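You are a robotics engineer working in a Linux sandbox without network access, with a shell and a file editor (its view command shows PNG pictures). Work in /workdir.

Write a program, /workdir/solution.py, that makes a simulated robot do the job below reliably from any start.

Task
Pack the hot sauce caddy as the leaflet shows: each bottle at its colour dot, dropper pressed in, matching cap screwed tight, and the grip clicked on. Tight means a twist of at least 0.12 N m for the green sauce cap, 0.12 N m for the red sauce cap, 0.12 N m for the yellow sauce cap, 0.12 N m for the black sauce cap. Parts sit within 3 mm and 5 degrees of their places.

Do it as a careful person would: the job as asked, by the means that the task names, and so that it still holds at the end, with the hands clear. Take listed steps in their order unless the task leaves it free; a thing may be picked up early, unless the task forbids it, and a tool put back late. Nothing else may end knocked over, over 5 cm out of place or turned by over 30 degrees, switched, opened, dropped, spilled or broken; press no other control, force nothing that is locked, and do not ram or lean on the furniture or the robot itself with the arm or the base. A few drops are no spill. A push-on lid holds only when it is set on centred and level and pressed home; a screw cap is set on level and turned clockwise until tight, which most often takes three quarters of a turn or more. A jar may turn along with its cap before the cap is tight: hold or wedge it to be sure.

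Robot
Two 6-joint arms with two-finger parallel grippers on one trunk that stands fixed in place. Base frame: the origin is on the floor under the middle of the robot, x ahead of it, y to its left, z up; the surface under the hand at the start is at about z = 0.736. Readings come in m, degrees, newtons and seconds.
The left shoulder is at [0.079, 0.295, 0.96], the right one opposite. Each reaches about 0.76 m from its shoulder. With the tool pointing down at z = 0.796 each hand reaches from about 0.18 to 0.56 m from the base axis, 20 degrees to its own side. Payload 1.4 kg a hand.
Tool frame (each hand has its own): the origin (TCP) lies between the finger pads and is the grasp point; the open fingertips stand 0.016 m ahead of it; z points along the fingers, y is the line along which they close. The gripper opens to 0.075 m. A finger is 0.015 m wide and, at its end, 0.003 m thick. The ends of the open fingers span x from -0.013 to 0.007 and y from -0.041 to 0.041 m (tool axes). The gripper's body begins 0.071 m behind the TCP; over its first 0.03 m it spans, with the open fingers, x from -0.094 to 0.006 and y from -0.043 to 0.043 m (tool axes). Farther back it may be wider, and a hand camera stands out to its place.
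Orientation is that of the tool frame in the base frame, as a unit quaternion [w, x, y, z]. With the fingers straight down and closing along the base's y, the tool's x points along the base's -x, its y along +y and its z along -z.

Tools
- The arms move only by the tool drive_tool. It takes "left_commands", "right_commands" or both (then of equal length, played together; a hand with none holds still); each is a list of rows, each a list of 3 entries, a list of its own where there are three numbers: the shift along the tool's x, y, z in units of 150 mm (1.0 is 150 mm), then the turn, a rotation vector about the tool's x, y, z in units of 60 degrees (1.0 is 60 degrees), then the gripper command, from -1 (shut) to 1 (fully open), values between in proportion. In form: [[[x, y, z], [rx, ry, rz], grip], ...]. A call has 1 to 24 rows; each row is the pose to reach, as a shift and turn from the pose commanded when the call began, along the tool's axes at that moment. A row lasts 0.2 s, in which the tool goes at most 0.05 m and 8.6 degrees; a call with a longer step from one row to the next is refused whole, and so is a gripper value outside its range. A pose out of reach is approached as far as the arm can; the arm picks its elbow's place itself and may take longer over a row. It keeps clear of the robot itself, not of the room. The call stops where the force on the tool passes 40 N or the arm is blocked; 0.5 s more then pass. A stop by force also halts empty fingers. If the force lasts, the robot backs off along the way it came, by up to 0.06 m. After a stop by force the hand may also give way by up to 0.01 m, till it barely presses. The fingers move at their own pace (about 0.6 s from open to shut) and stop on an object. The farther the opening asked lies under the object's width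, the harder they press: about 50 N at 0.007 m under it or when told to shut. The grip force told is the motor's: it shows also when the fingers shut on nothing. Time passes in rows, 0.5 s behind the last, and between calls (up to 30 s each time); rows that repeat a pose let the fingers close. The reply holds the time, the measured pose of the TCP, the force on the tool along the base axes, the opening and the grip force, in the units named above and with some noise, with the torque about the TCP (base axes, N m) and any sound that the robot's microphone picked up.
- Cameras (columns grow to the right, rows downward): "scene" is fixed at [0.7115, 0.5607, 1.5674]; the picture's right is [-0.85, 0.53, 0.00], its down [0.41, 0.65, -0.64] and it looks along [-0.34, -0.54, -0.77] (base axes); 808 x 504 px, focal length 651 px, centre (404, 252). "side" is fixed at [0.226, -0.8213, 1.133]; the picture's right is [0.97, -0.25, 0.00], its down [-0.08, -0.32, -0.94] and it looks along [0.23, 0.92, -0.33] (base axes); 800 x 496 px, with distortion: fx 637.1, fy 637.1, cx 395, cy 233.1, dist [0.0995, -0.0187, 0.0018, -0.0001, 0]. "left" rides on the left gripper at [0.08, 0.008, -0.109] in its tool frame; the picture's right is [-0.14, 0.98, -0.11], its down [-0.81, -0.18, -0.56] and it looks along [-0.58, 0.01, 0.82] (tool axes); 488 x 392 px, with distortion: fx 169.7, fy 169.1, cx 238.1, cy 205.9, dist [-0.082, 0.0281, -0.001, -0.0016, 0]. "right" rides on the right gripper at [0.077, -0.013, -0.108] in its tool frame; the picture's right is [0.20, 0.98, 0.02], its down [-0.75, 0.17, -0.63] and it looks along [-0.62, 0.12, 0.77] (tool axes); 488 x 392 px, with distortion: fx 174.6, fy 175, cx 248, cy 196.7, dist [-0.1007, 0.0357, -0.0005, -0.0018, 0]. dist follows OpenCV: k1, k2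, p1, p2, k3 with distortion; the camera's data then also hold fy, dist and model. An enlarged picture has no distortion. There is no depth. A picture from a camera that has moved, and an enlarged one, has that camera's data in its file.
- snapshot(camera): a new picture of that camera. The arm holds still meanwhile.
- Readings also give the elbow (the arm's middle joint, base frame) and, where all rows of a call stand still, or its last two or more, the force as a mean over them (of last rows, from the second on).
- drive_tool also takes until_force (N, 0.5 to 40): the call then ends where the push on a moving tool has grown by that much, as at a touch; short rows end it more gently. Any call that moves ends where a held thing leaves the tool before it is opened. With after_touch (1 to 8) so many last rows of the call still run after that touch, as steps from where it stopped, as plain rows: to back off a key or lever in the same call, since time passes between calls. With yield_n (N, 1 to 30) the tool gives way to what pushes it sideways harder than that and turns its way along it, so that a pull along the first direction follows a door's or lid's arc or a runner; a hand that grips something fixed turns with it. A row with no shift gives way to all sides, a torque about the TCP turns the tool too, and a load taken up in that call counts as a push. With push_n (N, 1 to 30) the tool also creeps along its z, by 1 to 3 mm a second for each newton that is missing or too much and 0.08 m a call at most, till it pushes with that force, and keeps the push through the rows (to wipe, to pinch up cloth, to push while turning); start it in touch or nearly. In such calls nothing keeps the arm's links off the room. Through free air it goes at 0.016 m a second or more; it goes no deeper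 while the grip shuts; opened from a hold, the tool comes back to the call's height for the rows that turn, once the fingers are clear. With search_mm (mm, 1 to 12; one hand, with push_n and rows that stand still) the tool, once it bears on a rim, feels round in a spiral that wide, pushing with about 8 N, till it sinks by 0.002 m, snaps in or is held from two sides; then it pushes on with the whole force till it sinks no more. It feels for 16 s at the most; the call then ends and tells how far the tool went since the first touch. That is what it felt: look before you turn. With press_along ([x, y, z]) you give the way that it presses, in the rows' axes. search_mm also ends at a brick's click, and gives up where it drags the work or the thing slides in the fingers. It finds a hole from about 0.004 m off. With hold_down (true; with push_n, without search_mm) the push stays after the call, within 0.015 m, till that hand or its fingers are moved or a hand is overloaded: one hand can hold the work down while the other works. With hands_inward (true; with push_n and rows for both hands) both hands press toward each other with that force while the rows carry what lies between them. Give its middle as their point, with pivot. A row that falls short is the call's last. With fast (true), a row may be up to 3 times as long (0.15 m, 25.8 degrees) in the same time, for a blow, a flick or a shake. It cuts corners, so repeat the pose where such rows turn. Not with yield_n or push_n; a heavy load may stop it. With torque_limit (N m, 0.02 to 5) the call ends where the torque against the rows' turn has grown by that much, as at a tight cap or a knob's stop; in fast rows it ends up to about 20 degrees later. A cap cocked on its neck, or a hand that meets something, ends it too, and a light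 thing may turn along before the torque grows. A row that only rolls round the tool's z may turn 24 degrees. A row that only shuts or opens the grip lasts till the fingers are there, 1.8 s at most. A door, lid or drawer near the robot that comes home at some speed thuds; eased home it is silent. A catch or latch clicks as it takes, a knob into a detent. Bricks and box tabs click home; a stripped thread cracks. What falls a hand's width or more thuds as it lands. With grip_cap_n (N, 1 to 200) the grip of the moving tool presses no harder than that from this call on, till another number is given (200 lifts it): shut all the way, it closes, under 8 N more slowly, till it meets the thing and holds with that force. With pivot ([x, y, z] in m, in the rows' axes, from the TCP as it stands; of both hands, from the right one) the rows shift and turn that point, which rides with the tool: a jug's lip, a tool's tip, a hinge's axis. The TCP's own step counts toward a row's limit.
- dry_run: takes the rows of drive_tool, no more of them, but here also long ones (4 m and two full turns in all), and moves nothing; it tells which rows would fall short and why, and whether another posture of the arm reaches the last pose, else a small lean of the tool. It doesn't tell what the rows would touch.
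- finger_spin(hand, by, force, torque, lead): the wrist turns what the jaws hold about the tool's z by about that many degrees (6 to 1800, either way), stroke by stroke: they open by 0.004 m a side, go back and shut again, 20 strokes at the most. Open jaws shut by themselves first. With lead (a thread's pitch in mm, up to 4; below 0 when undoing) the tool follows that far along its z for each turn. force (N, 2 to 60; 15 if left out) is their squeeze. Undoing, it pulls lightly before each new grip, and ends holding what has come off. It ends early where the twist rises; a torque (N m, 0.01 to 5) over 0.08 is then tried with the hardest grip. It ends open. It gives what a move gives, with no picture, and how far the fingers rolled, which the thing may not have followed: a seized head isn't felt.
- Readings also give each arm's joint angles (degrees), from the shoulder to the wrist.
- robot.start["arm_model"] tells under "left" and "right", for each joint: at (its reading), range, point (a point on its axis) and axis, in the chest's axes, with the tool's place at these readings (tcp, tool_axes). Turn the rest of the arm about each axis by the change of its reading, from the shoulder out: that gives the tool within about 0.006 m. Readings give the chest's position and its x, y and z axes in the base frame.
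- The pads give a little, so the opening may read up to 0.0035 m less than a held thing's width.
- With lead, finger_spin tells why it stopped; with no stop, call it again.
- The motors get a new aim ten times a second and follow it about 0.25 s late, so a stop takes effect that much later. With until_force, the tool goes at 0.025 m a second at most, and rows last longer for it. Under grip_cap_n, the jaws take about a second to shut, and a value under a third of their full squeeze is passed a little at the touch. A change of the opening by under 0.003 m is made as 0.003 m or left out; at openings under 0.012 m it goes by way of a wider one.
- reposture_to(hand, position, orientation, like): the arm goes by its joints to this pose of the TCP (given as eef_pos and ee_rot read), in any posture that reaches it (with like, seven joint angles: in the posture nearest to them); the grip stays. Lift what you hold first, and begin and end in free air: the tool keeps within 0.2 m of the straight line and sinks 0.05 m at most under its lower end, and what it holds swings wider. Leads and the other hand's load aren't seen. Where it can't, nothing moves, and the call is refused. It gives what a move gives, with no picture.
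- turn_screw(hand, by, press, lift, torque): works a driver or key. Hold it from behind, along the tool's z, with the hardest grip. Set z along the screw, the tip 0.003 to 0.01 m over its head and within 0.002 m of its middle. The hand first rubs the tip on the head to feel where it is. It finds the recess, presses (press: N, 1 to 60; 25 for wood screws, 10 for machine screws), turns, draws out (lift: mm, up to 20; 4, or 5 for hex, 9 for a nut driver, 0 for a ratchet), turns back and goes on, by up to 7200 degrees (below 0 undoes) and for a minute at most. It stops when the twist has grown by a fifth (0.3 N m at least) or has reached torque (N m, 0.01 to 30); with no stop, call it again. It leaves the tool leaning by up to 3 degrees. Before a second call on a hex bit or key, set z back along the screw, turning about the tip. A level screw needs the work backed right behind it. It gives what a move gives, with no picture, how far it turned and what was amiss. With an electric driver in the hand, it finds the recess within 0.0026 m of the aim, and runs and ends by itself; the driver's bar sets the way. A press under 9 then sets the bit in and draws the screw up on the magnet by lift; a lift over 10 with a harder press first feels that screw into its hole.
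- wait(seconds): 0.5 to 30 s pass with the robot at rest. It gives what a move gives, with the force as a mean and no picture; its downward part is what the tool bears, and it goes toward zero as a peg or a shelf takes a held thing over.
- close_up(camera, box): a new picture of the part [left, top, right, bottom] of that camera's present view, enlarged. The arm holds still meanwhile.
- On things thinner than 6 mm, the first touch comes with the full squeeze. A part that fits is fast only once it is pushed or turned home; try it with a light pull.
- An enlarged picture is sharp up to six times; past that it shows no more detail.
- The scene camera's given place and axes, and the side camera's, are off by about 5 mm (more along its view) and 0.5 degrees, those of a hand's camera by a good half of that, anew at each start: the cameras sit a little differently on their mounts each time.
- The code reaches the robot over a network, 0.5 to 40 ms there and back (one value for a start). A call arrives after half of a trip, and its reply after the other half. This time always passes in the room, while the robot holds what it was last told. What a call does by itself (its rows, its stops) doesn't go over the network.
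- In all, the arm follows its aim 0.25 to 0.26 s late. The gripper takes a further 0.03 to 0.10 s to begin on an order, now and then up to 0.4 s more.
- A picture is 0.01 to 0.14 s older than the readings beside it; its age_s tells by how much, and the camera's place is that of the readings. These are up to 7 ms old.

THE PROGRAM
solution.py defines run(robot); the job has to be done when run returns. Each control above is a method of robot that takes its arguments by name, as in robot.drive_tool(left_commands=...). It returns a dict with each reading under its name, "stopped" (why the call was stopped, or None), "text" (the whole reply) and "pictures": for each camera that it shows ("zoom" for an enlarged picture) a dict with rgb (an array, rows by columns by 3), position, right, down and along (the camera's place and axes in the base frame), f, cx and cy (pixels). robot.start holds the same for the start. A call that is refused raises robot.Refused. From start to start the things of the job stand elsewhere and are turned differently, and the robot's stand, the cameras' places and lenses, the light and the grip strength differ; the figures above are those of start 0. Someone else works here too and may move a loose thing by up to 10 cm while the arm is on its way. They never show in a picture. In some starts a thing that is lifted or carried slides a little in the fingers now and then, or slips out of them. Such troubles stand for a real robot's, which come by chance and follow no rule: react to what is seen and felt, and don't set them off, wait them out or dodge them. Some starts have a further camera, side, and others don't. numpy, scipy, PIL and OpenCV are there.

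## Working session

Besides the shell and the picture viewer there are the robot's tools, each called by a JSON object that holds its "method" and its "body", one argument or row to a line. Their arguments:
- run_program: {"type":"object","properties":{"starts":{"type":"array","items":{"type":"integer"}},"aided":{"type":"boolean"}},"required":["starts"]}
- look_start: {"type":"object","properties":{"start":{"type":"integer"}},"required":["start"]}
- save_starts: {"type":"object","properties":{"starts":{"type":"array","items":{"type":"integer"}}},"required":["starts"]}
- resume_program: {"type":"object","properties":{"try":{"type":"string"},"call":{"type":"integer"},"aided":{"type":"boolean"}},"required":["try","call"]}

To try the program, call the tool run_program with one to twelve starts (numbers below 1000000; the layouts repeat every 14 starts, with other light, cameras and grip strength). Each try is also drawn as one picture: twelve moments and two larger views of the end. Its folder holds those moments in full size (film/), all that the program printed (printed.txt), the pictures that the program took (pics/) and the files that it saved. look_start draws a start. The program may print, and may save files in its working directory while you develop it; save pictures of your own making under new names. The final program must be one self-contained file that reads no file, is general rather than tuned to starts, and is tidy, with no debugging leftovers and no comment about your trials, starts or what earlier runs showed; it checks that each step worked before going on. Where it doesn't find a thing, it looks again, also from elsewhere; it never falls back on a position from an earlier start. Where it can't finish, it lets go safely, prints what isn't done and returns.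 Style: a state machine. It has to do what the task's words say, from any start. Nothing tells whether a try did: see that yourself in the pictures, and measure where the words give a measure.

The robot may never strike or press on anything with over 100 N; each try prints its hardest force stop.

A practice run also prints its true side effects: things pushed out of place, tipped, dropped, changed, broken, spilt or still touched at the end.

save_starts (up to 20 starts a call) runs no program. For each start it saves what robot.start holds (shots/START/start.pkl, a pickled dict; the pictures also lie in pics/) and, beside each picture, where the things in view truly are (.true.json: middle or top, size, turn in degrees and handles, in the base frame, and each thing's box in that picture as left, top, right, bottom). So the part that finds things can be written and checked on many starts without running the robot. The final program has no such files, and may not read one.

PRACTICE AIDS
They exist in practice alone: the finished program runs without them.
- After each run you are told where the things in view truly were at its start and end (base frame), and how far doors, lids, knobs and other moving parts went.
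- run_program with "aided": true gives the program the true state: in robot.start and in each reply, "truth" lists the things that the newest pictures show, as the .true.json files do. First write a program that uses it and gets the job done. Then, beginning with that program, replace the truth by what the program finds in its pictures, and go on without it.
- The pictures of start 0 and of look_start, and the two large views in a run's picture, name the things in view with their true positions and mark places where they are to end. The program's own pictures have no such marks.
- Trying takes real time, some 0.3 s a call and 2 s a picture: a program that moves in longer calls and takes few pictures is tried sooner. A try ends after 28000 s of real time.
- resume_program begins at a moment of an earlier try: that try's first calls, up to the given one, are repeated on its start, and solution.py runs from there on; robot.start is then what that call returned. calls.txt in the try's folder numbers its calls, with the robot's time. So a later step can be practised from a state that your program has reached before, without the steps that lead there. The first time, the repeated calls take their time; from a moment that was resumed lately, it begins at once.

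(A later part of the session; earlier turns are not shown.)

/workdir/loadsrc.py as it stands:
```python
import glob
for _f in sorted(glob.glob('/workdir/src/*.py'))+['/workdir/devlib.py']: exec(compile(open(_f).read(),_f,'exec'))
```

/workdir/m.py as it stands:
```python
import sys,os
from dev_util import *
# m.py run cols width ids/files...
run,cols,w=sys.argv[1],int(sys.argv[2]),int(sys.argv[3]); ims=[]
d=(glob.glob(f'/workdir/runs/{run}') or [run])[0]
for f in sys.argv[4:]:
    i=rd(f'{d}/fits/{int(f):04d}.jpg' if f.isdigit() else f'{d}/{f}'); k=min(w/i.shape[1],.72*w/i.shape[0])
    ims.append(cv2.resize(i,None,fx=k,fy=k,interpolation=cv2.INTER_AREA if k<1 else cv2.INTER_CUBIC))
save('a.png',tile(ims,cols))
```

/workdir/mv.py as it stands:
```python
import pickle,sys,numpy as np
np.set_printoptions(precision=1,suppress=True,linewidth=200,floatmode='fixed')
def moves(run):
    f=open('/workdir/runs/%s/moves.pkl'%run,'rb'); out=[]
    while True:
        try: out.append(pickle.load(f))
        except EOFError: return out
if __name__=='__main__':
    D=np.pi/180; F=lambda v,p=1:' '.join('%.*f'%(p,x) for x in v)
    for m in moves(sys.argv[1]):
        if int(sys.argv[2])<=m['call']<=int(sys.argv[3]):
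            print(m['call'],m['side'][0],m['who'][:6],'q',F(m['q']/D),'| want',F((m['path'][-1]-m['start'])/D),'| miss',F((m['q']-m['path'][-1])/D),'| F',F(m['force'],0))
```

```bash
cd /workdir && ./L 035_start5 1380 1520 210 -f | grep -v TEXT; ./L 035_start5 2760 2930 210 | grep -v TEXT
```

```text
[1383] fit caddy x2 9 #650 ri 0.94/0.5 d3.3 #651 sc 0.94/0.5 d1.1 #652 si 0.90/0.5 d1.1
[1386] fit black cap x2 14 #653 le 0.90/1.0 d2.2 #654 sc 0.94/0.6 d2.2 #655 si 0.91/0.6 d2.2
[1389] fit black bottle x2 4 #656 le 0.86/0.6 d0.8 #657 sc 0.86/0.2 d0.8
[1389] judge black bottle False [-4.1 -2.7 -0.9] t[-0.0 -0.2]
[1389] STATE BOTTLES t 1074 cpu 86 mb 540
[1389] fetch black bottle direct 1.8 plan 1.8 left [1.5 5.6 158.2] slant 38 goal [423.0 33.4 751.8] 1
[1394] fit black cap x2 3 #658 le 0.97/1.0 d0.9 #659 sc 0.93/0.7 d0.2 #660 si 0.94/1.0 d0.2
[1397] fit black bottle x2 47 #661 le 0.85/0.6 d1.1 #662 sc 0.87/0.2 d0.3 #663 si 0.89/0.5 d0.2
[1404] grasp black bottle [419.6 30.9 823.7] yaw -0.6 tilt 1.0 | true [421.0 25.0 826.0] yaw -5.0 tilt 0 miss 0.8 gap 28.5 of 29.3
[1408] fit black cap x2 3 #664 le 0.94/0.9 d0.7 #665 sc 0.91/0.3 d1.3 #666 si 0.93/0.6 d1.3
[1411] fit black bottle x2 8 #667 le 0.90/0.7 d0.5 #668 sc 0.84/0.2 d0.4 #669 si 0.89/0.5 d0.5
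[1411] held black bottle [419.6 30.4 823.8] yaw -0.7 tilt 0.5 | true [421.0 25.0 826.0] yaw -5.0 tilt 0 [-0.2 -0.3 0.1] [-0.4 0.4 0.9]
[1416] fit caddy x2 16 #670 le 0.89/0.4 d1.1 #671 ri 0.94/0.5 d0.1 #672 sc 0.93/0.5 d0.1 #673 si 0.91/0.6 d0.1
[1420] fit black cap x2 4 #674 le 0.95/0.8 d0.2 #675 ri 0.87/0.2 d0.5 #676 sc 0.91/0.4 d0.4 #677 si 0.93/0.6 d0.4
[1423] fit black bottle x2 4 #678 le 0.89/0.6 d0.1 #679 sc 0.82/0.3 d0.2 #680 si 0.91/0.5 d0.2
[1431] down [0.5 -2.9 -0.8] t[-0.1 0.5] [-0.6 -0.8 -0.6]
[1439] fit caddy x2 1 #681 le 0.88/0.3 d0.2 #682 ri 0.94/0.5 d0.1 #683 sc 0.94/0.5 d0.0 #684 si 0.91/0.6 d0.0
[1443] fit black cap x2 1 #685 le 0.96/1.0 d1.8 #686 ri 0.88/0.3 d1.8 #687 sc 0.92/0.8 d1.7 #688 si 0.95/1.0 d1.7
[1446] fit black bottle x2 3 #689 le 0.93/0.6 d0.4 #690 sc 0.87/0.2 d0.4 #691 si 0.92/0.5 d0.4
[1446] inserted [0.6 -2.8 -0.6] t[0.0 -0.2] black bottle [424.5 30.4 823.7] yaw -0.8 tilt 0.8 | true [426.0 25.0 826.0] yaw -5.0 tilt 0 || caddy [390.9 4.8 773.6] yaw -0.6 tilt 0.8 | true [393.0 -1.0 775.0] yaw
[1446] judge black bottle False [0.6 -2.8 -0.6] t[0.0 -0.2]
[1446] STATE BOTTLES t 1112 cpu 89 mb 540
[1446] fetch black bottle direct 1.8 plan 1.8 left [2.3 4.0 159.0] slant 30 goal [423.0 33.4 751.7] 1
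[1451] fit black cap x2 2 #692 le 0.88/1.0 d0.7 #693 ri 0.89/0.3 d0.1 #694 sc 0.87/0.7 d0.1 #695 si 0.93/1.0 d0.1
[1454] fit black bottle x2 9 #696 le 0.88/0.6 d0.8 #697 sc 0.88/0.2 d0.1 #698 si 0.92/0.5 d0.1
[1463] grasp black bottle [424.4 30.4 823.7] yaw -0.8 tilt 0.9 | true [426.0 24.0 826.0] yaw -5.0 tilt 0 miss 1.1 gap 28.5 of 29.3
[1468] fit black cap x2 1 #699 le 0.93/0.8 d0.6 #700 sc 0.89/0.2 d0.6 #701 si 0.92/0.6 d0.6
[1471] fit black bottle x2 11 #702 le 0.86/0.6 d0.6 #703 sc 0.87/0.2 d0.6 #704 si 0.93/0.6 d0.6
[1471] held black bottle [423.9 30.7 827.1] yaw -1.3 tilt 1.1 | true [425.0 25.0 829.0] yaw -5.0 tilt 0 [0.4 -0.0 -0.2] [0.1 -1.1 0.6]
[1476] fit caddy x2 4 #705 le 0.90/0.5 d0.7 #706 ri 0.94/0.5 d0.1 #707 sc 0.93/0.5 d0.0 #708 si 0.91/0.6 d0.0
[1480] fit black cap x2 3 #709 le 0.94/0.9 d0.6 #710 sc 0.90/0.5 d0.8 #711 si 0.94/0.6 d0.8
[1483] fit black bottle x2 1 #712 le 0.86/0.6 d0.1 #713 sc 0.85/0.3 d0.2 #714 si 0.92/0.6 d0.1
[1491] down [-2.0 -2.6 -1.0] t[0.3 0.4] [3.2 -0.7 0.5]
[1499] fit caddy x2 5 #715 le 0.90/0.4 d1.2 #716 ri 0.94/0.5 d0.1 #717 sc 0.94/0.5 d0.1 #718 si 0.91/0.6 d0.0
[1503] fit black cap x2 3 #719 le 0.89/1.0 d0.4 #720 ri 0.86/0.3 d0.5 #721 sc 0.88/0.7 d0.5 #722 si 0.95/1.0 d0.5
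[1506] fit black bottle x2 3 #723 le 0.88/0.7 d0.4 #724 sc 0.88/0.3 d0.4 #725 si 0.92/0.5 d0.4
[1506] inserted [-1.4 -1.7 -0.6] t[-0.0 -0.1] black bottle [422.5 31.7 823.8] yaw -1.4 tilt 0.8 | true [424.0 26.0 826.0] yaw -5.0 tilt 0 || caddy [390.9 4.8 773.5] yaw -0.6 tilt 0.8 | true [393.0 -1.0 775.0] y
[1506] judge black bottle True [-1.4 -1.7 -0.6] t[-0.0 -0.1]
[1506] STATE BOTTLES t 1146 cpu 93 mb 540
[1506] fetch red cap direct 1.2 plan 1.2 left [-2.6 -1.5 29.0] slant 20 goal [424.7 -23.0 888.7] 1
[1512] fit red cap x2 43 #726 le 0.93/1.0 d3.6 #727 ri 0.95/0.9 d0.9 #728 sc 0.94/0.9 d0.1 #729 si 0.96/0.9 d0.1
[1520] TROUBLE CAPS the hand doesn't get to the red cap
[1520] STATE RECOVER t 1165 cpu 93 mb 540
[2760] judge black bottle True [-1.6 -1.4 -0.4] t[0.0 -0.1]
[2760] STATE DIVIDERS t 2277 cpu 148 mb 540
[2760] fetch yellow bottle direct 2.3 plan 2.3 left [-1.7 6.5 157.5] slant 45 goal [357.6 33.7 752.2] 1
[2777] grasp yellow bottle [356.6 35.2 824.2] yaw -0.6 tilt 0.8 | true [359.0 27.0 826.0] yaw 163.0 tilt 0 miss 1.3 gap 28.5 of 29.3
[2784] held yellow bottle [356.8 33.7 825.0] yaw -0.4 tilt 0.8 | true [359.0 27.0 826.0] yaw 163.0 tilt 0 [-0.1 0.2 0.1] [0.3 -0.0 0.6]
[2803] down [0.9 -0.9 -1.3] t[-0.1 0.1] [-0.5 0.4 -0.3]
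[2817] inserted [0.7 -2.3 -1.0] t[0.0 0.0] yellow bottle [359.2 31.3 823.8] yaw -0.2 tilt 0.8 | true [361.0 25.0 826.0] yaw 163.0 tilt 0 || caddy [389.6 4.4 773.1] yaw -0.6 tilt 0.7 | true [392.0 -2.0 775.0] ya
[2817] judge yellow bottle False [0.7 -2.3 -1.0] t[0.0 0.0]
[2817] STATE BOTTLES t 2316 cpu 153 mb 540
[2817] fetch yellow bottle direct 2.6 plan 2.6 left [0.0 7.6 156.4] slant 52 goal [357.5 33.7 752.1] 1
[2833] grasp yellow bottle [359.2 31.3 823.9] yaw -0.1 tilt 0.7 | true [362.0 25.0 826.0] yaw 163.0 tilt 0 miss 2.6 gap 28.5 of 29.3
[2840] held yellow bottle [360.4 30.1 824.3] yaw -0.0 tilt 1.2 | true [362.0 25.0 826.0] yaw 163.0 tilt 1 [0.1 -1.0 -0.4] [-2.0 -1.7 1.9]
[2859] down [2.9 -3.2 0.0] t[-0.5 0.6] [-0.0 0.3 -1.0]
[2873] inserted [4.4 -3.3 -0.8] t[-0.3 0.2] yellow bottle [362.4 30.7 824.0] yaw -0.1 tilt 0.6 | true [364.0 25.0 826.0] yaw 162.0 tilt 0 || caddy [389.6 4.4 773.1] yaw -0.6 tilt 0.8 | true [392.0 -2.0 775.0] y
[2873] judge yellow bottle False [4.4 -3.3 -0.8] t[-0.3 0.2]
[2873] STATE BOTTLES t 2349 cpu 156 mb 540
[2873] fetch yellow bottle direct 2.6 plan 2.6 left [0.0 7.6 156.4] slant 52 goal [357.5 33.7 752.1] 1
[2889] grasp yellow bottle [362.5 30.5 824.0] yaw -0.1 tilt 0.6 | true [365.0 25.0 826.0] yaw 162.0 tilt 0 miss 2.5 gap 28.5 of 29.3
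[2895] held yellow bottle [363.6 30.1 824.6] yaw 0.4 tilt 1.0 | true [365.0 25.0 826.0] yaw 162.0 tilt 0 [0.3 -0.5 -0.5] [-0.8 -2.0 0.8]
[2914] down [1.5 -2.4 -0.5] t[-0.3 0.4] [2.3 -0.4 -1.7]
[2928] inserted [3.9 -3.2 -0.7] t[-0.2 0.1] yellow bottle [362.0 30.6 824.1] yaw 0.3 tilt 0.5 | true [364.0 25.0 826.0] yaw 162.0 tilt 0 || caddy [389.6 4.4 773.1] yaw -0.6 tilt 0.7 | true [392.0 -2.0 775.0] ya
[2928] judge yellow bottle False [3.9 -3.2 -0.7] t[-0.2 0.1]
[2928] STATE BOTTLES t 2382 cpu 160 mb 540
[2928] fetch yellow bottle direct 2.6 plan 2.6 left [0.0 7.6 156.4] slant 52 goal [357.5 33.7 752.1] 1
```

```bash
cd /workdir && awk '{n=substr($1,2)+0} n>=1395&&n<=1520' runs/035_start5/log.txt | grep settle | cut -c1-150; python mv.py 035_start5 1424 1432 | cut -c1-220; grep -h "TEXT" runs/035_start*/log.txt | grep -v "joints allow" | sed 's/^\[[0-9]*\] //; s/[0-9.-]\+/N/g' | sort | uniq -c | sort -rn | head -30 | cut -c1-260
```

```text
[1403]   settle [4.0 1.6 1.7 1.1 0.8]
[1429]   settle [3.5 4.1 5.2 4.3 4.2 1.8 2.5]
[1462]   settle [1.4 1.4 1.5 1.4 1.3 1.0 1.1]
[1489]   settle [1.9 5.7 3.9 4.1 3.2 4.2 4.2]
[1520]   settle [6.2 3.1 3.8 3.7 3.7 7.2 4.0]
1424 l settle q 27.4 33.1 79.1 56.3 49.9 -73.0 | want 0.5 0.4 -1.4 0.9 0.5 -0.1 | miss 0.0 -0.1 1.0 -0.6 -0.5 -0.3 | F -4 1 -3
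1425 l settle q 27.3 33.1 79.1 56.3 49.9 -72.2 | want -0.0 0.1 -1.0 0.6 0.5 0.4 | miss -0.1 -0.1 1.0 -0.6 -0.5 0.4 | F -3 1 -2
1426 l settle q 27.3 33.2 78.5 57.1 50.0 -72.9 | want -0.0 0.1 -1.0 0.6 0.5 -0.5 | miss -0.0 -0.0 0.4 0.1 -0.4 -0.2 | F -4 1 -3
1427 l settle q 27.1 33.2 78.3 56.0 50.0 -72.2 | want -0.0 0.0 -0.4 -0.2 0.4 0.3 | miss -0.1 -0.1 0.2 -0.9 -0.4 0.4 | F -2 1 -4
1428 l settle q 27.1 33.2 78.3 56.7 49.9 -72.4 | want 0.0 0.0 -0.2 0.9 0.4 -0.5 | miss -0.1 -0.0 0.2 -0.3 -0.5 0.3 | F -1 0 -4
1429 l settle q 26.6 33.2 78.3 56.5 49.9 -72.6 | want -0.2 0.0 0.0 0.0 0.0 -0.1 | miss -0.2 -0.0 -0.0 -0.2 -0.0 -0.1 | F 1 -1 -2
1430 l glide q 27.6 33.3 78.8 55.7 50.0 -72.6 | want 0.8 0.1 0.3 -0.2 0.5 -0.2 | miss 0.2 0.0 0.2 -0.7 -0.4 0.2 | F 0 1 -1
1431 l glide q 27.2 33.3 78.9 55.8 50.0 -72.9 | want -0.5 0.1 0.2 0.3 0.4 -0.2 | miss 0.0 -0.1 -0.0 -0.2 -0.4 -0.1 | F -1 -1 -1
1432 l let_go q 27.2 33.2 78.9 55.8 49.9 -72.8 | want 0.0 0.0 0.0 0.0 0.0 0.0 | miss 0.0 -0.1 -0.0 -0.1 -0.1 0.1 | F -2 0 -3
     39 TEXT heard: snap
      2 TEXT stopped in row N (right hand): the held thing left the tool; the commanded pose is now the measured one
      2 TEXT stopped in row N (left hand): the held thing left the tool; the commanded pose is now the measured one
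      2 TEXT heard: thud
```

```bash
cd /workdir && for s in 3 10 1 6; do echo == $s; grep -E "TROUBLE|LOST|STOPPED|MISSING" runs/035_start$s/log.txt | cut -c1-140 | head -14; done
```

```text
== 3
[1835] STOPPED stopped in row 16 (left hand): the held thing left the tool; the commanded pose is now the measured one
[1835] TROUBLE CAPS the left arm was stopped: stopped in row 16 (left hand): the held thing left the tool; the commanded pose is now the mea
[1842] LOST red cap
[1885] TROUBLE CAPS no hand can move the red cap
[1907] TROUBLE CAPS no hand can move the red cap
[1931] TROUBLE CAPS no hand can move the red cap
[1954] TROUBLE CAPS no hand can move the red cap
[1977] TROUBLE CAPS no hand can move the red cap
[1999] TROUBLE CAPS no hand can move the red cap
[2023] TROUBLE CAPS the red cap has been tried too often
== 10
[105] MISSING dropper [  0.0   0.0 757.7] yaw 0.0 tilt 0.0 | true [387.0 -23.0 765.0] yaw -25.0 tilt 0
[213] MISSING dropper [  0.0   0.0 757.2] yaw 0.0 tilt 0.0 | true [387.0 -23.0 765.0] yaw -25.0 tilt 0
[802] TROUBLE DROPPERS the dropper isn't where it was
[916] TROUBLE DROPPERS the fingers missed the dropper
[1002] MISSING dropper [672.1 -67.6 765.0] yaw -12.8 tilt 0.3 | true [434.0 -59.0 766.0] yaw -170.0 tilt 50
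[1059] TROUBLE DROPPERS the dropper isn't in sight
[1137] MISSING dropper [672.1 -67.6 765.0] yaw -12.8 tilt 0.3 | true [418.0 130.0 894.0] yaw -9.0 tilt 0
[1137] TROUBLE DROPPERS the dropper isn't in sight
[1217] MISSING dropper [672.1 -67.6 764.9] yaw -12.8 tilt 0.3 | true [418.0 130.0 894.0] yaw -9.0 tilt 0
[1217] TROUBLE DROPPERS the dropper isn't in sight
[1290] MISSING dropper [672.1 -67.6 764.9] yaw -12.8 tilt 0.3 | true [711.0 -54.0 756.0] yaw 111.0 tilt 118
[1290] TROUBLE DROPPERS the dropper isn't in sight
[1363] TROUBLE DROPPERS the fingers missed the dropper
[1410] TROUBLE DROPPERS the fingers missed the dropper
== 1
[160] TROUBLE DIVIDERS the low divider can't be set down as it is held
[2304] TROUBLE GRIP the tall divider isn't where it was
== 6
[363] STOPPED stopped in row 5 (left hand): the held thing left the tool; the commanded pose is now the measured one
[363] TROUBLE BOTTLES the left arm was stopped: stopped in row 5 (left hand): the held thing left the tool; the commanded pose is now the me
[370] LOST black bottle
[917] TROUBLE DROPPERS the hand doesn't get to the dropper
[963] TROUBLE DROPPERS the hand doesn't get to the dropper
[1014] TROUBLE DROPPERS the hand doesn't get to the dropper
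[1066] TROUBLE DROPPERS the hand doesn't get to the dropper
[1116] TROUBLE DROPPERS the hand doesn't get to the dropper
[1163] TROUBLE DROPPERS the hand doesn't get to the dropper
[1215] TROUBLE DROPPERS the hand doesn't get to the dropper
[1255] TROUBLE DROPPERS the dropper has been tried too often
```

```bash
cd /workdir && grep -h "reach" runs/036_start9/*.txt runs/037_start9/*.txt | cut -c1-420 | head -8; grep -h "joints allow" runs/03*/log.txt | head -2 | cut -c1-300; ./L 035_start10 795 1002 200 -f | grep -v TEXT | grep -v "candidate" | grep -i "dropper\|STATE" | head -40
```

```text
[1102] TEXT left hand out of reach, approached as far as the arm can: row 1 (row 1: joint 4 at its end (1 is at the shoulder); short by 0.006 m and 1.0 degrees)
[1102] drive_tool 24 ['stopped', 'text', 'time', 'left_eef_pos', 'left_ee_rot', 'left_force', 'left_ft_torque', 'left_finger_gap', 'left_grasp_force', 'left_joint angles', 'left_elbow', 'left hand out of reach, approached as far as the arm can', 'right_eef_pos', 'right_ee_rot', 'right_force', 'right_ft_torque', 'right_finger_gap', 'right_grasp_force', 'right_joint angles', 'right_elbow', "left joints allow a turn abo
left hand out of reach, approached as far as the arm can: row 1 (row 1: joint 4 at its end (1 is at the shoulder); short by 0.006 m and 1.0 degrees)
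[1103] TEXT left hand out of reach, approached as far as the arm can: row 2 (row 2: joint 4 at its end (1 is at the shoulder); short by 0.009 m and 8.0 degrees)
left hand out of reach, approached as far as the arm can: row 2 (row 2: joint 4 at its end (1 is at the shoulder); short by 0.009 m and 8.0 degrees)
[1117]  7 [51 54 37 81 99 62] [23 23 30 30 30] ['every row is in reach']
[1117]  7 [51 53 39 81 99 72] [23 23 30 30 30] ['every row is in reach']
[1117]  7 [51 52 41 82 99 82] [23 23 30 30 30] ['every row is in reach']
[1101] TEXT right joints allow a turn about the tool's z of: [120.0, -130.0]
[1101] drive_tool 13 ['stopped', 'text', 'time', 'left_eef_pos', 'left_ee_rot', 'left_force', 'left_mean force', 'left_ft_torque', 'left_finger_gap', 'left_grasp_force', 'left_joint angles', 'left_elbow', 'right_eef_pos', 'right_ee_rot', 'right_force', 'right_mean force', 'right_ft_torque', 'right_f
[798] fit dropper x2 0 #433 le !0.30/0.8 d0.0 #434 ri !0.23/0.9 d0.0 #435 sc !0.23/0.8 d0.0 #436 si !0.28/0.8 d0.0
[802] fit dropper x2 0 #437 le !0.28/0.8 d0.0 #438 ri !0.25/0.9 d0.0 #439 sc !0.23/0.8 d0.0 #440 si !0.25/0.8 d0.0
[802] TROUBLE DROPPERS the dropper isn't where it was
[802] STATE RECOVER t 505 cpu 70 mb 477
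[813] STATE SURVEY t 525 cpu 70 mb 477
[837] fit dropper x2 0 #459 le !0.29/0.8 d0.0 #460 sc !0.24/0.8 d0.0 #461 si !0.25/0.8 d0.0
[840] fit dropper x2 0 #462 le !0.28/0.8 d0.0 #463 sc !0.24/0.8 d0.0 #464 si !0.25/0.8 d0.0
[843] fit dropper x2 10 #465 le 0.98/0.8 d9.7 #466 sc 0.92/0.8 d9.8 #467 si 0.99/0.8 d9.8
[845] fit dropper x2 0 #468 ri 0.67/0.4 d0.8 #469 sc 0.93/1.0 d0.8
[878] fit dropper x2 18 #470 le 0.92/1.0 d2.2 #471 ri 0.82/0.7 d1.4 #472 sc 0.93/0.9 d1.5 #473 si 0.98/0.9 d1.5
[878] found dropper [671.6 -67.1 765.4] yaw -12.6 tilt 0.6 | true [669.0 -70.0 765.0] yaw 113.0 tilt 0
[878] STATE CADDY t 532 cpu 73 mb 477
[887] fit dropper x2 3 #477 le 0.96/1.0 d0.1 #478 ri 0.95/0.8 d1.4 #479 sc 0.91/1.0 d0.1 #480 si 0.98/1.0 d0.1
[907] fit dropper x2 2 #484 le 0.97/1.0 d1.3 #485 ri 0.95/0.8 d1.2 #486 sc 0.94/1.0 d1.2 #487 si 0.99/1.0 d1.2
[907] judge dropper True [0.6 0.2 0.2] t[0.2 0.1]
[907] STATE DROPPERS t 564 cpu 74 mb 477
[907] fetch dropper direct 4.0 plan 4.0 right [-6.5 -1.7 24.0] slant 45 goal [420.8 77.3 886.5] 0
[912] fit dropper x2 10 #488 le 0.90/0.9 d2.3 #489 ri 0.91/0.5 d2.3 #490 si 0.98/0.9 d0.7
[916] grasp dropper [672.0 -67.6 765.1] yaw -12.8 tilt 0.3 | true [711.0 -54.0 756.0] yaw 111.0 tilt 118 miss 0.3 gap 0.0 of 12.7
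[916] TROUBLE DROPPERS the fingers missed the dropper
[916] STATE RECOVER t 579 cpu 75 mb 477
[927] STATE SURVEY t 598 cpu 75 mb 477
[951] fit dropper x2 0 #509 le !0.19/1.0 d0.0 #510 ri !0.16/0.8 d0.0 #511 sc !0.08/0.9 d0.0 #512 si !0.27/0.9 d0.0
[955] fit dropper x2 0 #513 le !0.19/1.0 d0.0 #514 ri !0.16/0.8 d0.0 #515 sc !0.10/0.9 d0.0 #516 si !0.25/0.9 d0.0
[959] fit dropper x2 0 #517 le !0.19/1.0 d0.0 #518 ri !0.22/0.8 d0.0 #519 sc !0.10/0.9 d0.0 #520 si !0.21/0.9 d0.0
[962] fit dropper x2 6 #521 le 0.80/0.2 d0.8 #522 ri 0.85/1.0 d0.6 #523 sc 0.92/1.0 d0.6
[996] fit dropper x2 0 #524 le !0.74/1.0 d0.0 #525 sc !0.26/1.0 d0.0 #526 si !0.50/1.0 d0.0
[999] fit dropper x2 0 #527 le !0.35/1.0 d0.0 #528 sc !0.16/1.0 d0.0 #529 si !0.17/1.0 d0.0
[1002] fit dropper x2 0 #530 le !0.68/1.0 d0.8 #531 sc !0.32/1.0 d0.9 #532 si !0.65/1.0 d0.9
[1002] MISSING dropper [672.1 -67.6 765.0] yaw -12.8 tilt 0.3 | true [434.0 -59.0 766.0] yaw -170.0 tilt 50
[1002] STATE CADDY t 606 cpu 83 mb 477
[1002] fetch dropper direct 3.5 plan 3.5 right [-3.8 1.0 25.5] slant 20 goal [359.8 75.1 886.8] 0
```

```bash
cd /workdir && python m.py 035_start10 3 420 488 489 490 && cp tmp/a.png tmp/a0.png; python mv.py 035_start10 908 916 | cut -c1-200; awk '{n=substr($1,2)+0} n>=907&&n<=916' runs/035_start10/log.txt | grep -v "fit\|TEXT" | cut -c1-150; ls runs/035_start10/film | head -20
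```

```text
908 l travel q -9.0 -5.2 90.6 63.5 72.7 -22.6 | want -33.0 -6.0 -16.8 14.0 4.0 20.0 | miss -0.3 -0.2 -0.0 0.1 -0.1 -0.3 | F 0 -0 -1
909 r travel q 24.1 57.8 61.1 10.7 104.0 18.0 | want 31.6 55.9 -32.7 -54.1 30.1 43.9 | miss 0.1 0.6 -0.6 0.6 -0.0 0.0 | F -5 -2 0
913 r glide q 23.8 60.1 61.5 7.9 104.7 18.3 | want -0.3 1.5 0.9 -3.0 0.6 0.1 | miss 0.0 0.8 -0.5 0.2 0.1 0.2 | F 0 0 1
914 r glide q 23.9 61.9 63.0 4.3 104.4 18.0 | want -0.0 1.7 1.6 -3.8 -0.2 -0.3 | miss 0.1 0.1 -0.2 0.3 -0.1 -0.0 | F 0 0 1
915 r settle q 23.9 61.7 63.0 4.2 104.8 18.0 | want 0.0 0.0 0.0 -0.3 0.3 0.0 | miss 0.1 -0.2 -0.0 0.2 0.1 0.0 | F -3 -0 0
[907] judge dropper True [0.6 0.2 0.2] t[0.2 0.1]
[907] STATE DROPPERS t 564 cpu 74 mb 477
[907] fetch dropper direct 4.0 plan 4.0 right [-6.5 -1.7 24.0] slant 45 goal [420.8  77.3 886.5] 0
[907] route left short 0.0 [23.9 30.0] 29
[908] route right short 0.0 [30.0 30.0] 16
[915]   settle [1.4 0.3]
[916] grasp dropper [672.0 -67.6 765.1] yaw -12.8 tilt 0.3 | true [711.0 -54.0 756.0] yaw 111.0 tilt 118 miss 0.3 gap 0.0 of 12.7
[916] TROUBLE DROPPERS the fingers missed the dropper
[916] STATE RECOVER t 579 cpu 75 mb 477
00_0s.png
01_39s.png
02_77s.png
03_115s.png
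04_168s.png
05_234s.png
06_291s.png
07_406s.png
08_560s.png
09_695s.png
10_814s.png
11_907s.png
```

View /workdir/tmp/a.png

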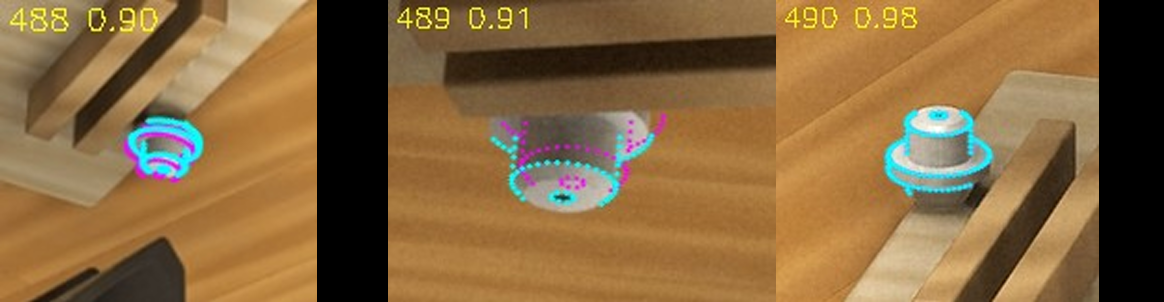

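```bash
cd /workdir && ./L 035_start10 1290 1420 200 -f | grep -v TEXT | grep -v "candidate" | grep -i "dropper\|STATE" | tail -22; cat src/20_vision.py | sed -n 1,135p
```

```text
[1290] fit dropper x2 0 #654 le !0.67/1.0 d0.0 #655 sc !0.52/1.0 d0.0 #656 si !0.40/1.0 d0.0
[1290] MISSING dropper [672.1 -67.6 764.9] yaw -12.8 tilt 0.3 | true [711.0 -54.0 756.0] yaw 111.0 tilt 118
[1290] STATE CADDY t 760 cpu 114 mb 477
[1290] TROUBLE DROPPERS the dropper isn't in sight
[1301] STATE SURVEY t 787 cpu 114 mb 477
[1355] fit dropper x2 3 #675 le 0.76/1.0 d2.0 #676 sc !0.12/1.0 d2.3 #677 si 0.67/1.0 d2.3
[1355] found dropper [662.4 -421.6 771.0] yaw 86.2 tilt 111.5 | true [357.0 73.0 894.0] yaw -156.0 tilt 0
[1355] STATE CADDY t 795 cpu 119 mb 477
[1355] fetch dropper direct 7.2 plan 7.2 right [-7.4 -7.4 10.2] slant 70 goal [421.0 76.9 886.4] 0
[1360] fit dropper x2 5 #678 le 0.78/1.0 d1.9 #679 ri !0.23/1.0 d1.7 #680 si 0.66/1.0 d1.6
[1363] grasp dropper [662.5 -423.2 770.7] yaw 85.8 tilt 109.2 | true [357.0 73.0 894.0] yaw -156.0 tilt 0 miss 0.7 gap 1.8 of 20.3
[1363] TROUBLE DROPPERS the fingers missed the dropper
[1363] STATE RECOVER t 820 cpu 125 mb 477
[1374] STATE SURVEY t 838 cpu 126 mb 477
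[1401] fit dropper x2 11 #702 le 0.77/1.0 d5.8 #703 ri !0.35/0.9 d5.9 #704 sc !0.25/1.0 d5.9 #705 si 0.72/1.0 d5.9
[1401] STATE CADDY t 845 cpu 128 mb 477
[1401] fetch dropper direct 8.9 plan 8.9 right [-7.4 -7.4 10.2] slant 70 goal [420.9 77.0 886.4] 0
[1406] fit dropper x2 2 #706 le 0.67/1.0 d1.3 #707 ri !0.27/1.0 d1.0 #708 si 0.66/1.0 d1.0
[1410] grasp dropper [669.0 -425.4 770.8] yaw 90.7 tilt 109.2 | true [357.0 73.0 894.0] yaw -156.0 tilt 0 miss 0.8 gap 2.2 of 20.3
[1410] TROUBLE DROPPERS the fingers missed the dropper
[1410] STATE RECOVER t 866 cpu 135 mb 477


# ---------------------------------------------------------------- estimation

class Frame:
    """An uncertain pose in a parent frame; the estimator holds six errors for it."""

    def __init__(self, estimator, parent=None, T=np.eye(4), sigma=np.zeros(6)):
        self.estimator, self.slots = estimator, estimator.add(self, 6)
        self.place(parent, T, sigma)

    def place(self, parent, T, sigma):
        self.parent, self.T = parent, np.array(T)
        self.estimator.reset(self.slots, sigma)

    def loosen(self, sigma):
        self.estimator.P[self.slots, self.slots] += np.diag(np.square(sigma))

    def local(self):
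        x = self.estimator.x[self.slots]
        return pose(to_matrix(x[3:]) @ self.T[:3, :3], self.T[:3, 3] + x[:3]) if x.any() else self.T

    def world(self):
        return self.parent.world() @ self.local() if self.parent else self.local()

    def absorb(self):
        self.T = self.local()

    def twist(self):
        """How the frame moves in the world (about the world's origin) with each error."""
        M = self.parent.twist() if self.parent else np.zeros((6, len(self.estimator.x)))
        R = self.parent.world()[:3, :3] if self.parent else np.eye(3)
        own = np.kron(np.eye(2), R)
        own[:3, 3:] = cross_matrix(self.world()[:3, 3]) @ R
        M[:, self.slots] += own
        return M


def spread(xy, z, tilt, yaw):
    """A frame's six standard deviations, from mm and degrees."""
    return np.array([xy * MM, xy * MM, z * MM, tilt * DEG, tilt * DEG, yaw * DEG])


class Estimator:
    """A Kalman filter over the errors of all frames and the kit's size.

    x is the estimate being tried; it is drawn toward the kept one, whose covariance is P.
    """

    def __init__(self):
        self.x, self.kept, self.P = np.zeros(1), np.zeros(1), np.array([[0.06 ** 2]])
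        self.size, self.members = 1.0, []

    @property
    def scale(self):
        return self.size * np.exp(self.x[0])

    def add(self, member, count):
        self.members.append(member)
        self.restore((np.pad(self.x, (0, count)), np.pad(self.P, (0, count))))
        return slice(len(self.x) - count, len(self.x))

    def reset(self, slots, sigma):
        self.fade(slots, 0, sigma)

    def fade(self, slots, keep, sigma):
        self.P[slots, :] *= keep
        self.P[:, slots] *= keep
        self.P[slots, slots] += np.diag(np.square(sigma)) * (1 - keep ** 2)

    def solve(self, H, g):
        """One Gauss-Newton step on measurements with information H and pull g."""
        used = np.flatnonzero(np.diag(H) > 1e-6)
        H = H[np.ix_(used, used)]
        damping = inv(np.eye(len(used)) + H @ self.P[np.ix_(used, used)])
        pull = damping @ (g[used] + H @ (self.x - self.kept)[used])
        self.x = self.kept + self.P[:, used] @ pull
        self.surprise, self.gain = pull @ (self.x - self.kept)[used], (damping @ H, used)

    def outcome(self):
        """The state that the last step has led to."""
        gain, used = self.gain
        P = self.P - self.P[:, used] @ gain @ self.P[used]
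        return self.x, (P + P.T) / 2

    def state(self):
        return self.kept, self.P

    def restore(self, state):
        self.kept, self.P = state
        self.x = self.kept

    def commit(self):
        for member in self.members:
            member.absorb()
        self.size = self.scale
        self.restore((np.zeros(len(self.x)), self.P))


class Body:
    """A shape in a frame."""

    def __init__(self, shape, frame, offset=np.eye(4)):
        self.shape, self.frame, self.offset = shape, frame, offset

    @property
    def scale(self):
        return self.frame.estimator.scale if self.shape.scaled else 1.0

    @property
    def pose(self):
        return self.frame.world() @ self.offset

    @property
    def sized(self):
        return self.pose * [self.scale, self.scale, self.scale, 1]

    @property
    def centre(self):
        return apply(self.sized, [self.shape.centre])[0]

    @property
    def radius(self):
        return self.shape.radius * self.scale

    def hides(self, points, eye, grow):
        hidden = np.zeros(len(points), bool)
        sized = self.sized
        centre = apply(sized, [self.shape.centre])[0]
        near = norm(np.cross(unit(points - eye), centre - eye)) < self.radius + 2 * abs(grow)
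        if near.any():
            local = apply(inv(sized), np.vstack([points[near], eye]))
            hidden[near] = self.shape.hides(local[:-1], local[-1], grow)
        return hidden
```

```bash
cd /workdir && cat src/55_search.py; python m.py 035_start10 5 300 675 677 679 524 526 
```

```text
# ---------------------------------------------------------------- searching

class Search:
    """Looks for things all over the table, in one wide view from each camera. The arms hold still meanwhile."""

    def __init__(self, station):
        self.station, self.refuted = station, []
        points = np.vstack([station.workspace(0.04) + height * UP for height in (0, 0.16)])
        self.views = [view for view in (camera.panorama(points) for camera in station.cameras.values()) if view]

    def score(self, part, poses, shifts, grain, views, outline=True):
        """How much the views look like the part at each sized pose under each shift."""
        kind, total, middles = part.kind, 0, apply(poses, [part.shape.centre])[:, 0]
        for view in views:
            shrink = max(1, round(0.45 * grain * view.f / np.median(norm(middles - view.eye))))
            tints = view.tinted(shrink, part.colour or kind.tint)
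            score = view.sample(tints, shrink, apply(poses, kind.core), 0, shifts)
            if outline:
                toward = unit(np.einsum("ij,ijk->ik", view.eye - middles, poses[:, :3, :3]))
                angles = np.round(np.array([heading(toward), np.arcsin(toward[:, 2])]).T / (10 * DEG)).astype(int)
                points, tangents = np.swapaxes([part.shape.sketch(*a) for a in angles.tolist()], 0, 1)
                points, ahead = apply(poses, points), apply(poses, points + MM * tangents)
                across = heading(view.project(ahead)[0] - view.project(points)[0]) / np.pi + 0.5
                layers = np.round(across * view.BINS) % view.BINS
                edges = view.sample(view.ridges(shrink), shrink, points, layers, shifts)
                score = np.sqrt(np.clip(score, 0.02, 0.5) * 2) * (edges + 0.03)
            total = total + score
        return total / (len(views) + 0.5)

    @staticmethod
    def variants(part, rests):
        """The sized poses in which a part can rest over the origin, at every yaw that looks different.

        Of yaws that look alike, it is the one nearest to the part's last.
        """
        kind, scale, poses = part.kind, part.scale, []
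        for R in rests:
            T = kind.resting(R, scale, kind.shape.centre) * [scale, scale, scale, 1]
            span = 2 * np.pi / (len(kind.turns) if abs(R[2, 2]) > 0.99 else 1)
            reach = norm(apply(T, kind.shape.vertices)[:, :2]).max()
            yaws = np.linspace(-span / 2, span / 2, int(0.7 * span * reach / kind.grain) + 1, False)
            poses += list(pose(rot(2, heading(part.pose[:3, 0]) + yaws)) @ T)
        return np.array([T for T in poses if kind is not LEAFLET or T[0, 0] > 0.5])

    def best(self, part, poses, shifts, grain, views, count=1):
        """The best scores among shifted poses, with the poses; none of them close to a better one."""
        load = [other for other in self.station.parts if other is part or other.rides_on([part]) and not other.kind.small]
        scores = np.mean([self.score(each, poses @ inv(part.sized) @ each.sized, shifts, grain, views) for each in load], 0)
        poses, scores = shifted(poses, shifts[scores.argmax(1)]), scores.max(1)
        middles, found = apply(poses, [part.shape.centre])[:, 0], []
        while len(found) < count and scores.max() > -np.inf:
            k = scores.argmax()
            found.append((scores[k], poses[k]))
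            scores[norm(middles - middles[k]) < 3 * grain + 0.005] = -np.inf
        return found

    def refine(self, part, T, views):
        """The best score near a sized pose, and the best pose; for a small part, one for each way it can rest."""
        kind, middle, steps = part.kind, apply(T, [part.shape.centre]), np.arange(-2, 3)
        if kind.small:
            views = [view for view in views if view.inside(view.project(middle)[0])[0]
                     and not self.station.hidden(middle, view.eye)[0]] or views
            shifts = corners(2 * steps, 2 * steps, np.arange(6) * 2.5) * MM + [*middle[0, :2], self.station.level]
            scores, poses = zip(*(self.best(part, shifted(self.variants(part, [R]), shifts[0]), shifts - shifts[0],
                                            kind.grain, views)[0] for R in kind.rests))
            return max(scores[0], 0.9 * max(scores)), poses
        for grain in kind.grain * np.array((0.6,) if kind.grasps else (1, 0.7, 0.45, 0.25)):
            moves = steps * grain / 2
            yaws = np.add.outer(moves[1:4] / part.radius, (0, np.pi) if kind.round else 0).ravel()
            shifts = corners(moves, moves, moves[1:4] if kind.grasps else (0,))
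            score, T = self.best(part, pose(rot(2, yaws), middle) @ shifted(T, -middle), shifts, grain, views)[0]
        return score, [T]

    def candidates(self, part, rests, views):
        """Likely scores and sized poses of a part that rests on the table or on a board."""
        kind, station = part.kind, self.station
        tiles, steps = station.workspace(8 * kind.grain), (np.arange(8) - 3.5) * kind.grain
        shifts = corners(steps, steps, (0,) if kind in GROUNDED else (0, BOARD_TOP * MM * station.scale))
        variants = self.variants(part, rests)
        specks = pose(np.eye(3) * 0.01, tiles + apply(variants[0], kind.core).mean(0) * UP)
        tints = self.score(part, specks, shifts, kind.grain, views, outline=False).max(1)
        poses = shifted(variants, tiles[tints >= 0.15 * tints.max(), None]).reshape(-1, 4, 4)
        rough = [T for _, T in self.best(part, poses, shifts, kind.grain, views, 40) if self.vacant(part, T)]
        return [self.refine(part, T, views) for T in rough[:24 if kind.grasps else 5]]

    def vacant(self, part, T):
        """Whether a part at a sized pose would stay out of the things that are known."""
        points = apply(T, np.vstack([part.kind.core, [part.shape.centre]]))
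        return all(other.shape.distance(apply(inv(other.sized), points)).min() > 0 for other in self.station.known()
                   if other.kind.grasps or part.kind in GROUNDED)

    def outline(self, board):
        """Finds the sides of the board on which bottles and caps stand, as the clearest straight edges round them."""
        station, half = self.station, board.shape.vertices.max(0) * board.scale
        spots = [part.spot() for part in station.bottles + station.caps if part.found]
        spots = [spot for spot in spots if spot[2] > station.level + half[2] / 2]
        if not spots:
            return False
        T = pose(p=(*np.mean(spots, 0)[:2], station.level))
        sides, reach = np.full(4, 0.08), np.arange(50, 240, 1.5) * MM
        for span, count in ((42, 29), (3, 7), (0.8, 5)):
            yaws, scores = np.linspace(-span, span, count) * DEG, np.zeros((count, 4, len(reach)))
            for k, view in itertools.product(range(4), self.views):
                frames = T @ pose(rot(2, yaws + k * np.pi / 2))
                points = apply(frames, corners(reach, np.linspace(-sides[k - 1], sides[k - 3], 18)[1:-1], half[2:]))
                inner, outer = (np.float32(view.project(points + by * frames[:, None, :3, 0])[0]) for by in (-0.002, 0.002))
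                change = np.subtract(*(cv2.remap(view.tone, p, None, cv2.INTER_LINEAR) for p in (inner, outer)))
                seen = view.shows(inner) & view.shows(outer)
                for flags, some in zip(seen, points):
                    flags[flags] = ~station.hidden(some[flags], view.eye, board, 4 * MM)
                change = (change * seen[..., None]).reshape(count, len(reach), -1, 3).mean(2)
                scores[:, k] += np.sqrt(norm(change) + 4) * (reach > apply(inv(frames), spots)[..., :1].max(1))
            best = scores.max(2).sum(1).argmax()
            T, sides = T @ pose(rot(2, yaws[best])), reach[scores[best].argmax(1)]
        station.attach(board, station.table, spread(3, 0, 0, 2), T @ pose(p=(*(sides[:2] - sides[2:]) / 2, 0)))
        board.offset = np.diag([*(sides[:2] + sides[2:]) / (2 * half[:2]), 1, 1])
        return True

    def confirm(self, part, poses):
        """If close views bear out a part at one of some sized poses, it is found and located there."""
        station = self.station
        T, *others = np.array(poses) / [*[part.scale] * 3, 1]
        sigma = spread(3, 3, 0.15 / part.radius, 0.2 / part.radius)
        if part.kind in GROUNDED:
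            T[2, 3], sigma = station.level, spread(3, 0, 0, 2) if station.known() else spread(20, 0, 0, 5)
            turned = heading((inv(part.pose) @ T)[:3, 0])
            others = [T @ pose(rot(2, -np.copysign(np.pi / 2, turned)))]
        standard, last = max((0.79 if station.known() else 0.85) - 0.03 * part.misses, 0.7), part.pose
        station.attach(part, station.table, sigma, T)
        part.found = True
        if part.colour:
            colours = station.colours(apply(part.sized, part.kind.core), self.views, part)
            part.found = max(COLOURS, key=lambda colour: likeness(colours, colour).sum()) == part.colour
        if part.found and part.kind.grasps:
            views = station.photograph(part, [])
            least = min(sum(Trace(view, part, station.blockers()).share > 0.55 for view in views) // 2, 1 + part.kind.small)
            part.found = station.locate(part, views, least + 1, others, standard=standard) > 0
        if not part.found:
            station.attach(part, station.table, sigma, last)

    def find(self, part):
        """Finds a part wherever it stands or lies. Until something is known, the cameras don't agree closely."""
        if part.kind is BOARD:
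            part.found = self.outline(part)
            return
        groups = [self.views] if self.station.known() else [[view] for view in self.views]
        upright, *others = part.kind.rests
        for rests in [[upright]] + [others] * (len(others) > 0 and not part.kind.small):
            found = [candidate for views in groups for candidate in self.candidates(part, rests, views)]
            found = [(score, poses) for score, poses in found if score > 0.1 and not any(
                kind is part.kind and norm(place - poses[0][:3, 3]) < 0.01 for kind, place in self.refuted)]
            for score, poses in sorted(found, key=lambda candidate: -candidate[0])[:3]:
                debug("candidate", part, "%.2f" % score, poses[0][:3, 3] / MM)  # DEV
                self.confirm(part, poses)
                if part.found:
                    part.misses = 0
                    return
                if not part.colour:
                    self.refuted.append((part.kind, poses[0][:3, 3]))
        part.misses += 1
```

View /workdir/tmp/a.png

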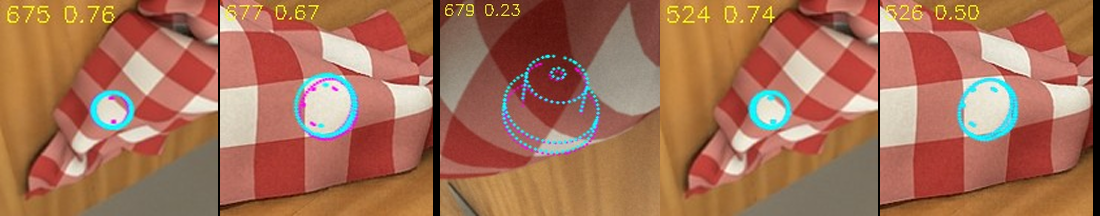

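```bash
cd /workdir && ./L 035_start3 1825 1890 220 -f | grep -v TEXT | grep -i "red cap" | head; cat tmp/pk.py | head -30; ls runs/035_start3/ck | tail -22 | head -3
```

```text
[1829] grasp red cap [484.3 469.0 749.6] yaw -9.2 tilt 0.3 | true [483.0 473.0 748.0] yaw 124.0 tilt 0 miss 0.4 gap 25.8 of 26.6
[1834] fit red cap x2 9 #806 le 0.95/0.9 d0.4 #807 ri 0.92/0.5 d1.0 #808 sc 0.91/0.5 d1.1 #809 si 0.93/0.6 d1.1
[1834] held red cap [482.2 467.0 761.8] yaw -9.2 tilt 0.7 | true [481.0 472.0 760.0] yaw 124.0 tilt 0 [-0.1 -0.0 0.0] [-0.3 -0.1 0.2]
[1842] LOST red cap
[1881] candidate red cap 0.48 [574.8 146.3 735.8]
[1885] fit red cap x2 5 #816 le 0.82/1.0 d1.2 #817 ri 0.97/1.0 d1.3 #818 sc 0.99/1.0 d1.1 #819 si 0.95/0.8 d1.1
[1885] found red cap [574.5 147.0 749.3] yaw 123.0 tilt 179.8 | true [573.0 151.0 748.0] yaw 55.0 tilt 180
[1885] fetch red cap direct inf plan inf
[1885] TROUBLE CAPS no hand can move the red cap
exec(open('/workdir/loadsrc.py').read())
os.chdir('/workdir/tmp')
def desc(p): return 'inf' if not np.isfinite(p.cost) else '%.1f %s slant %.0f w%.0f goal %s yaw %.0f tilt %.0f'%(p.cost,p.arm.side[0],180-tilt_of(p.hold)/DEG,p.width/MM,np.int32(p.goal[:2,3]/MM),heading(p.goal[:3,0])/DEG,tilt_of(p.goal)/DEG)
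def prepared(s):
    job,_=restore(SimpleNamespace(),'/workdir/tmp/d%d/ck/0000.pkl'%s); st=job.station; P=job.planner; P.without=None
    b=P.berthing(); st.spots.append(st.caddy.spot()); st.attach(st.caddy,st.table,spread(1,0,0,1),b.goal); job.b=b
    return job,st,P
if __name__=='__main__':
  for s in map(int,sys.argv[1:]):
    job,st,P=prepared(s); t0=time.time()
    d=st.tall.shape.distance(apply(inv(st.tall.sized)@st.low.sized,LOW_DIVIDER.cloud)).min()*st.scale
    a=P.transfer(st.low,[st.low.seat],.024,.052); b=Planner(st,st.tall).transfer(st.low,[st.low.seat],.024,.052)
    print(s,'berth',desc(job.b),'| d %.0f low %.1f without %.1f'%(d/MM,a.cost,b.cost),'| park',desc(P.staging(st.tall,[st.low,st.caddy])) if a.cost>b.cost+1 else '','%.0fs'%(time.time()-t0))
0851.pkl
1125.pkl
1184.pkl
```

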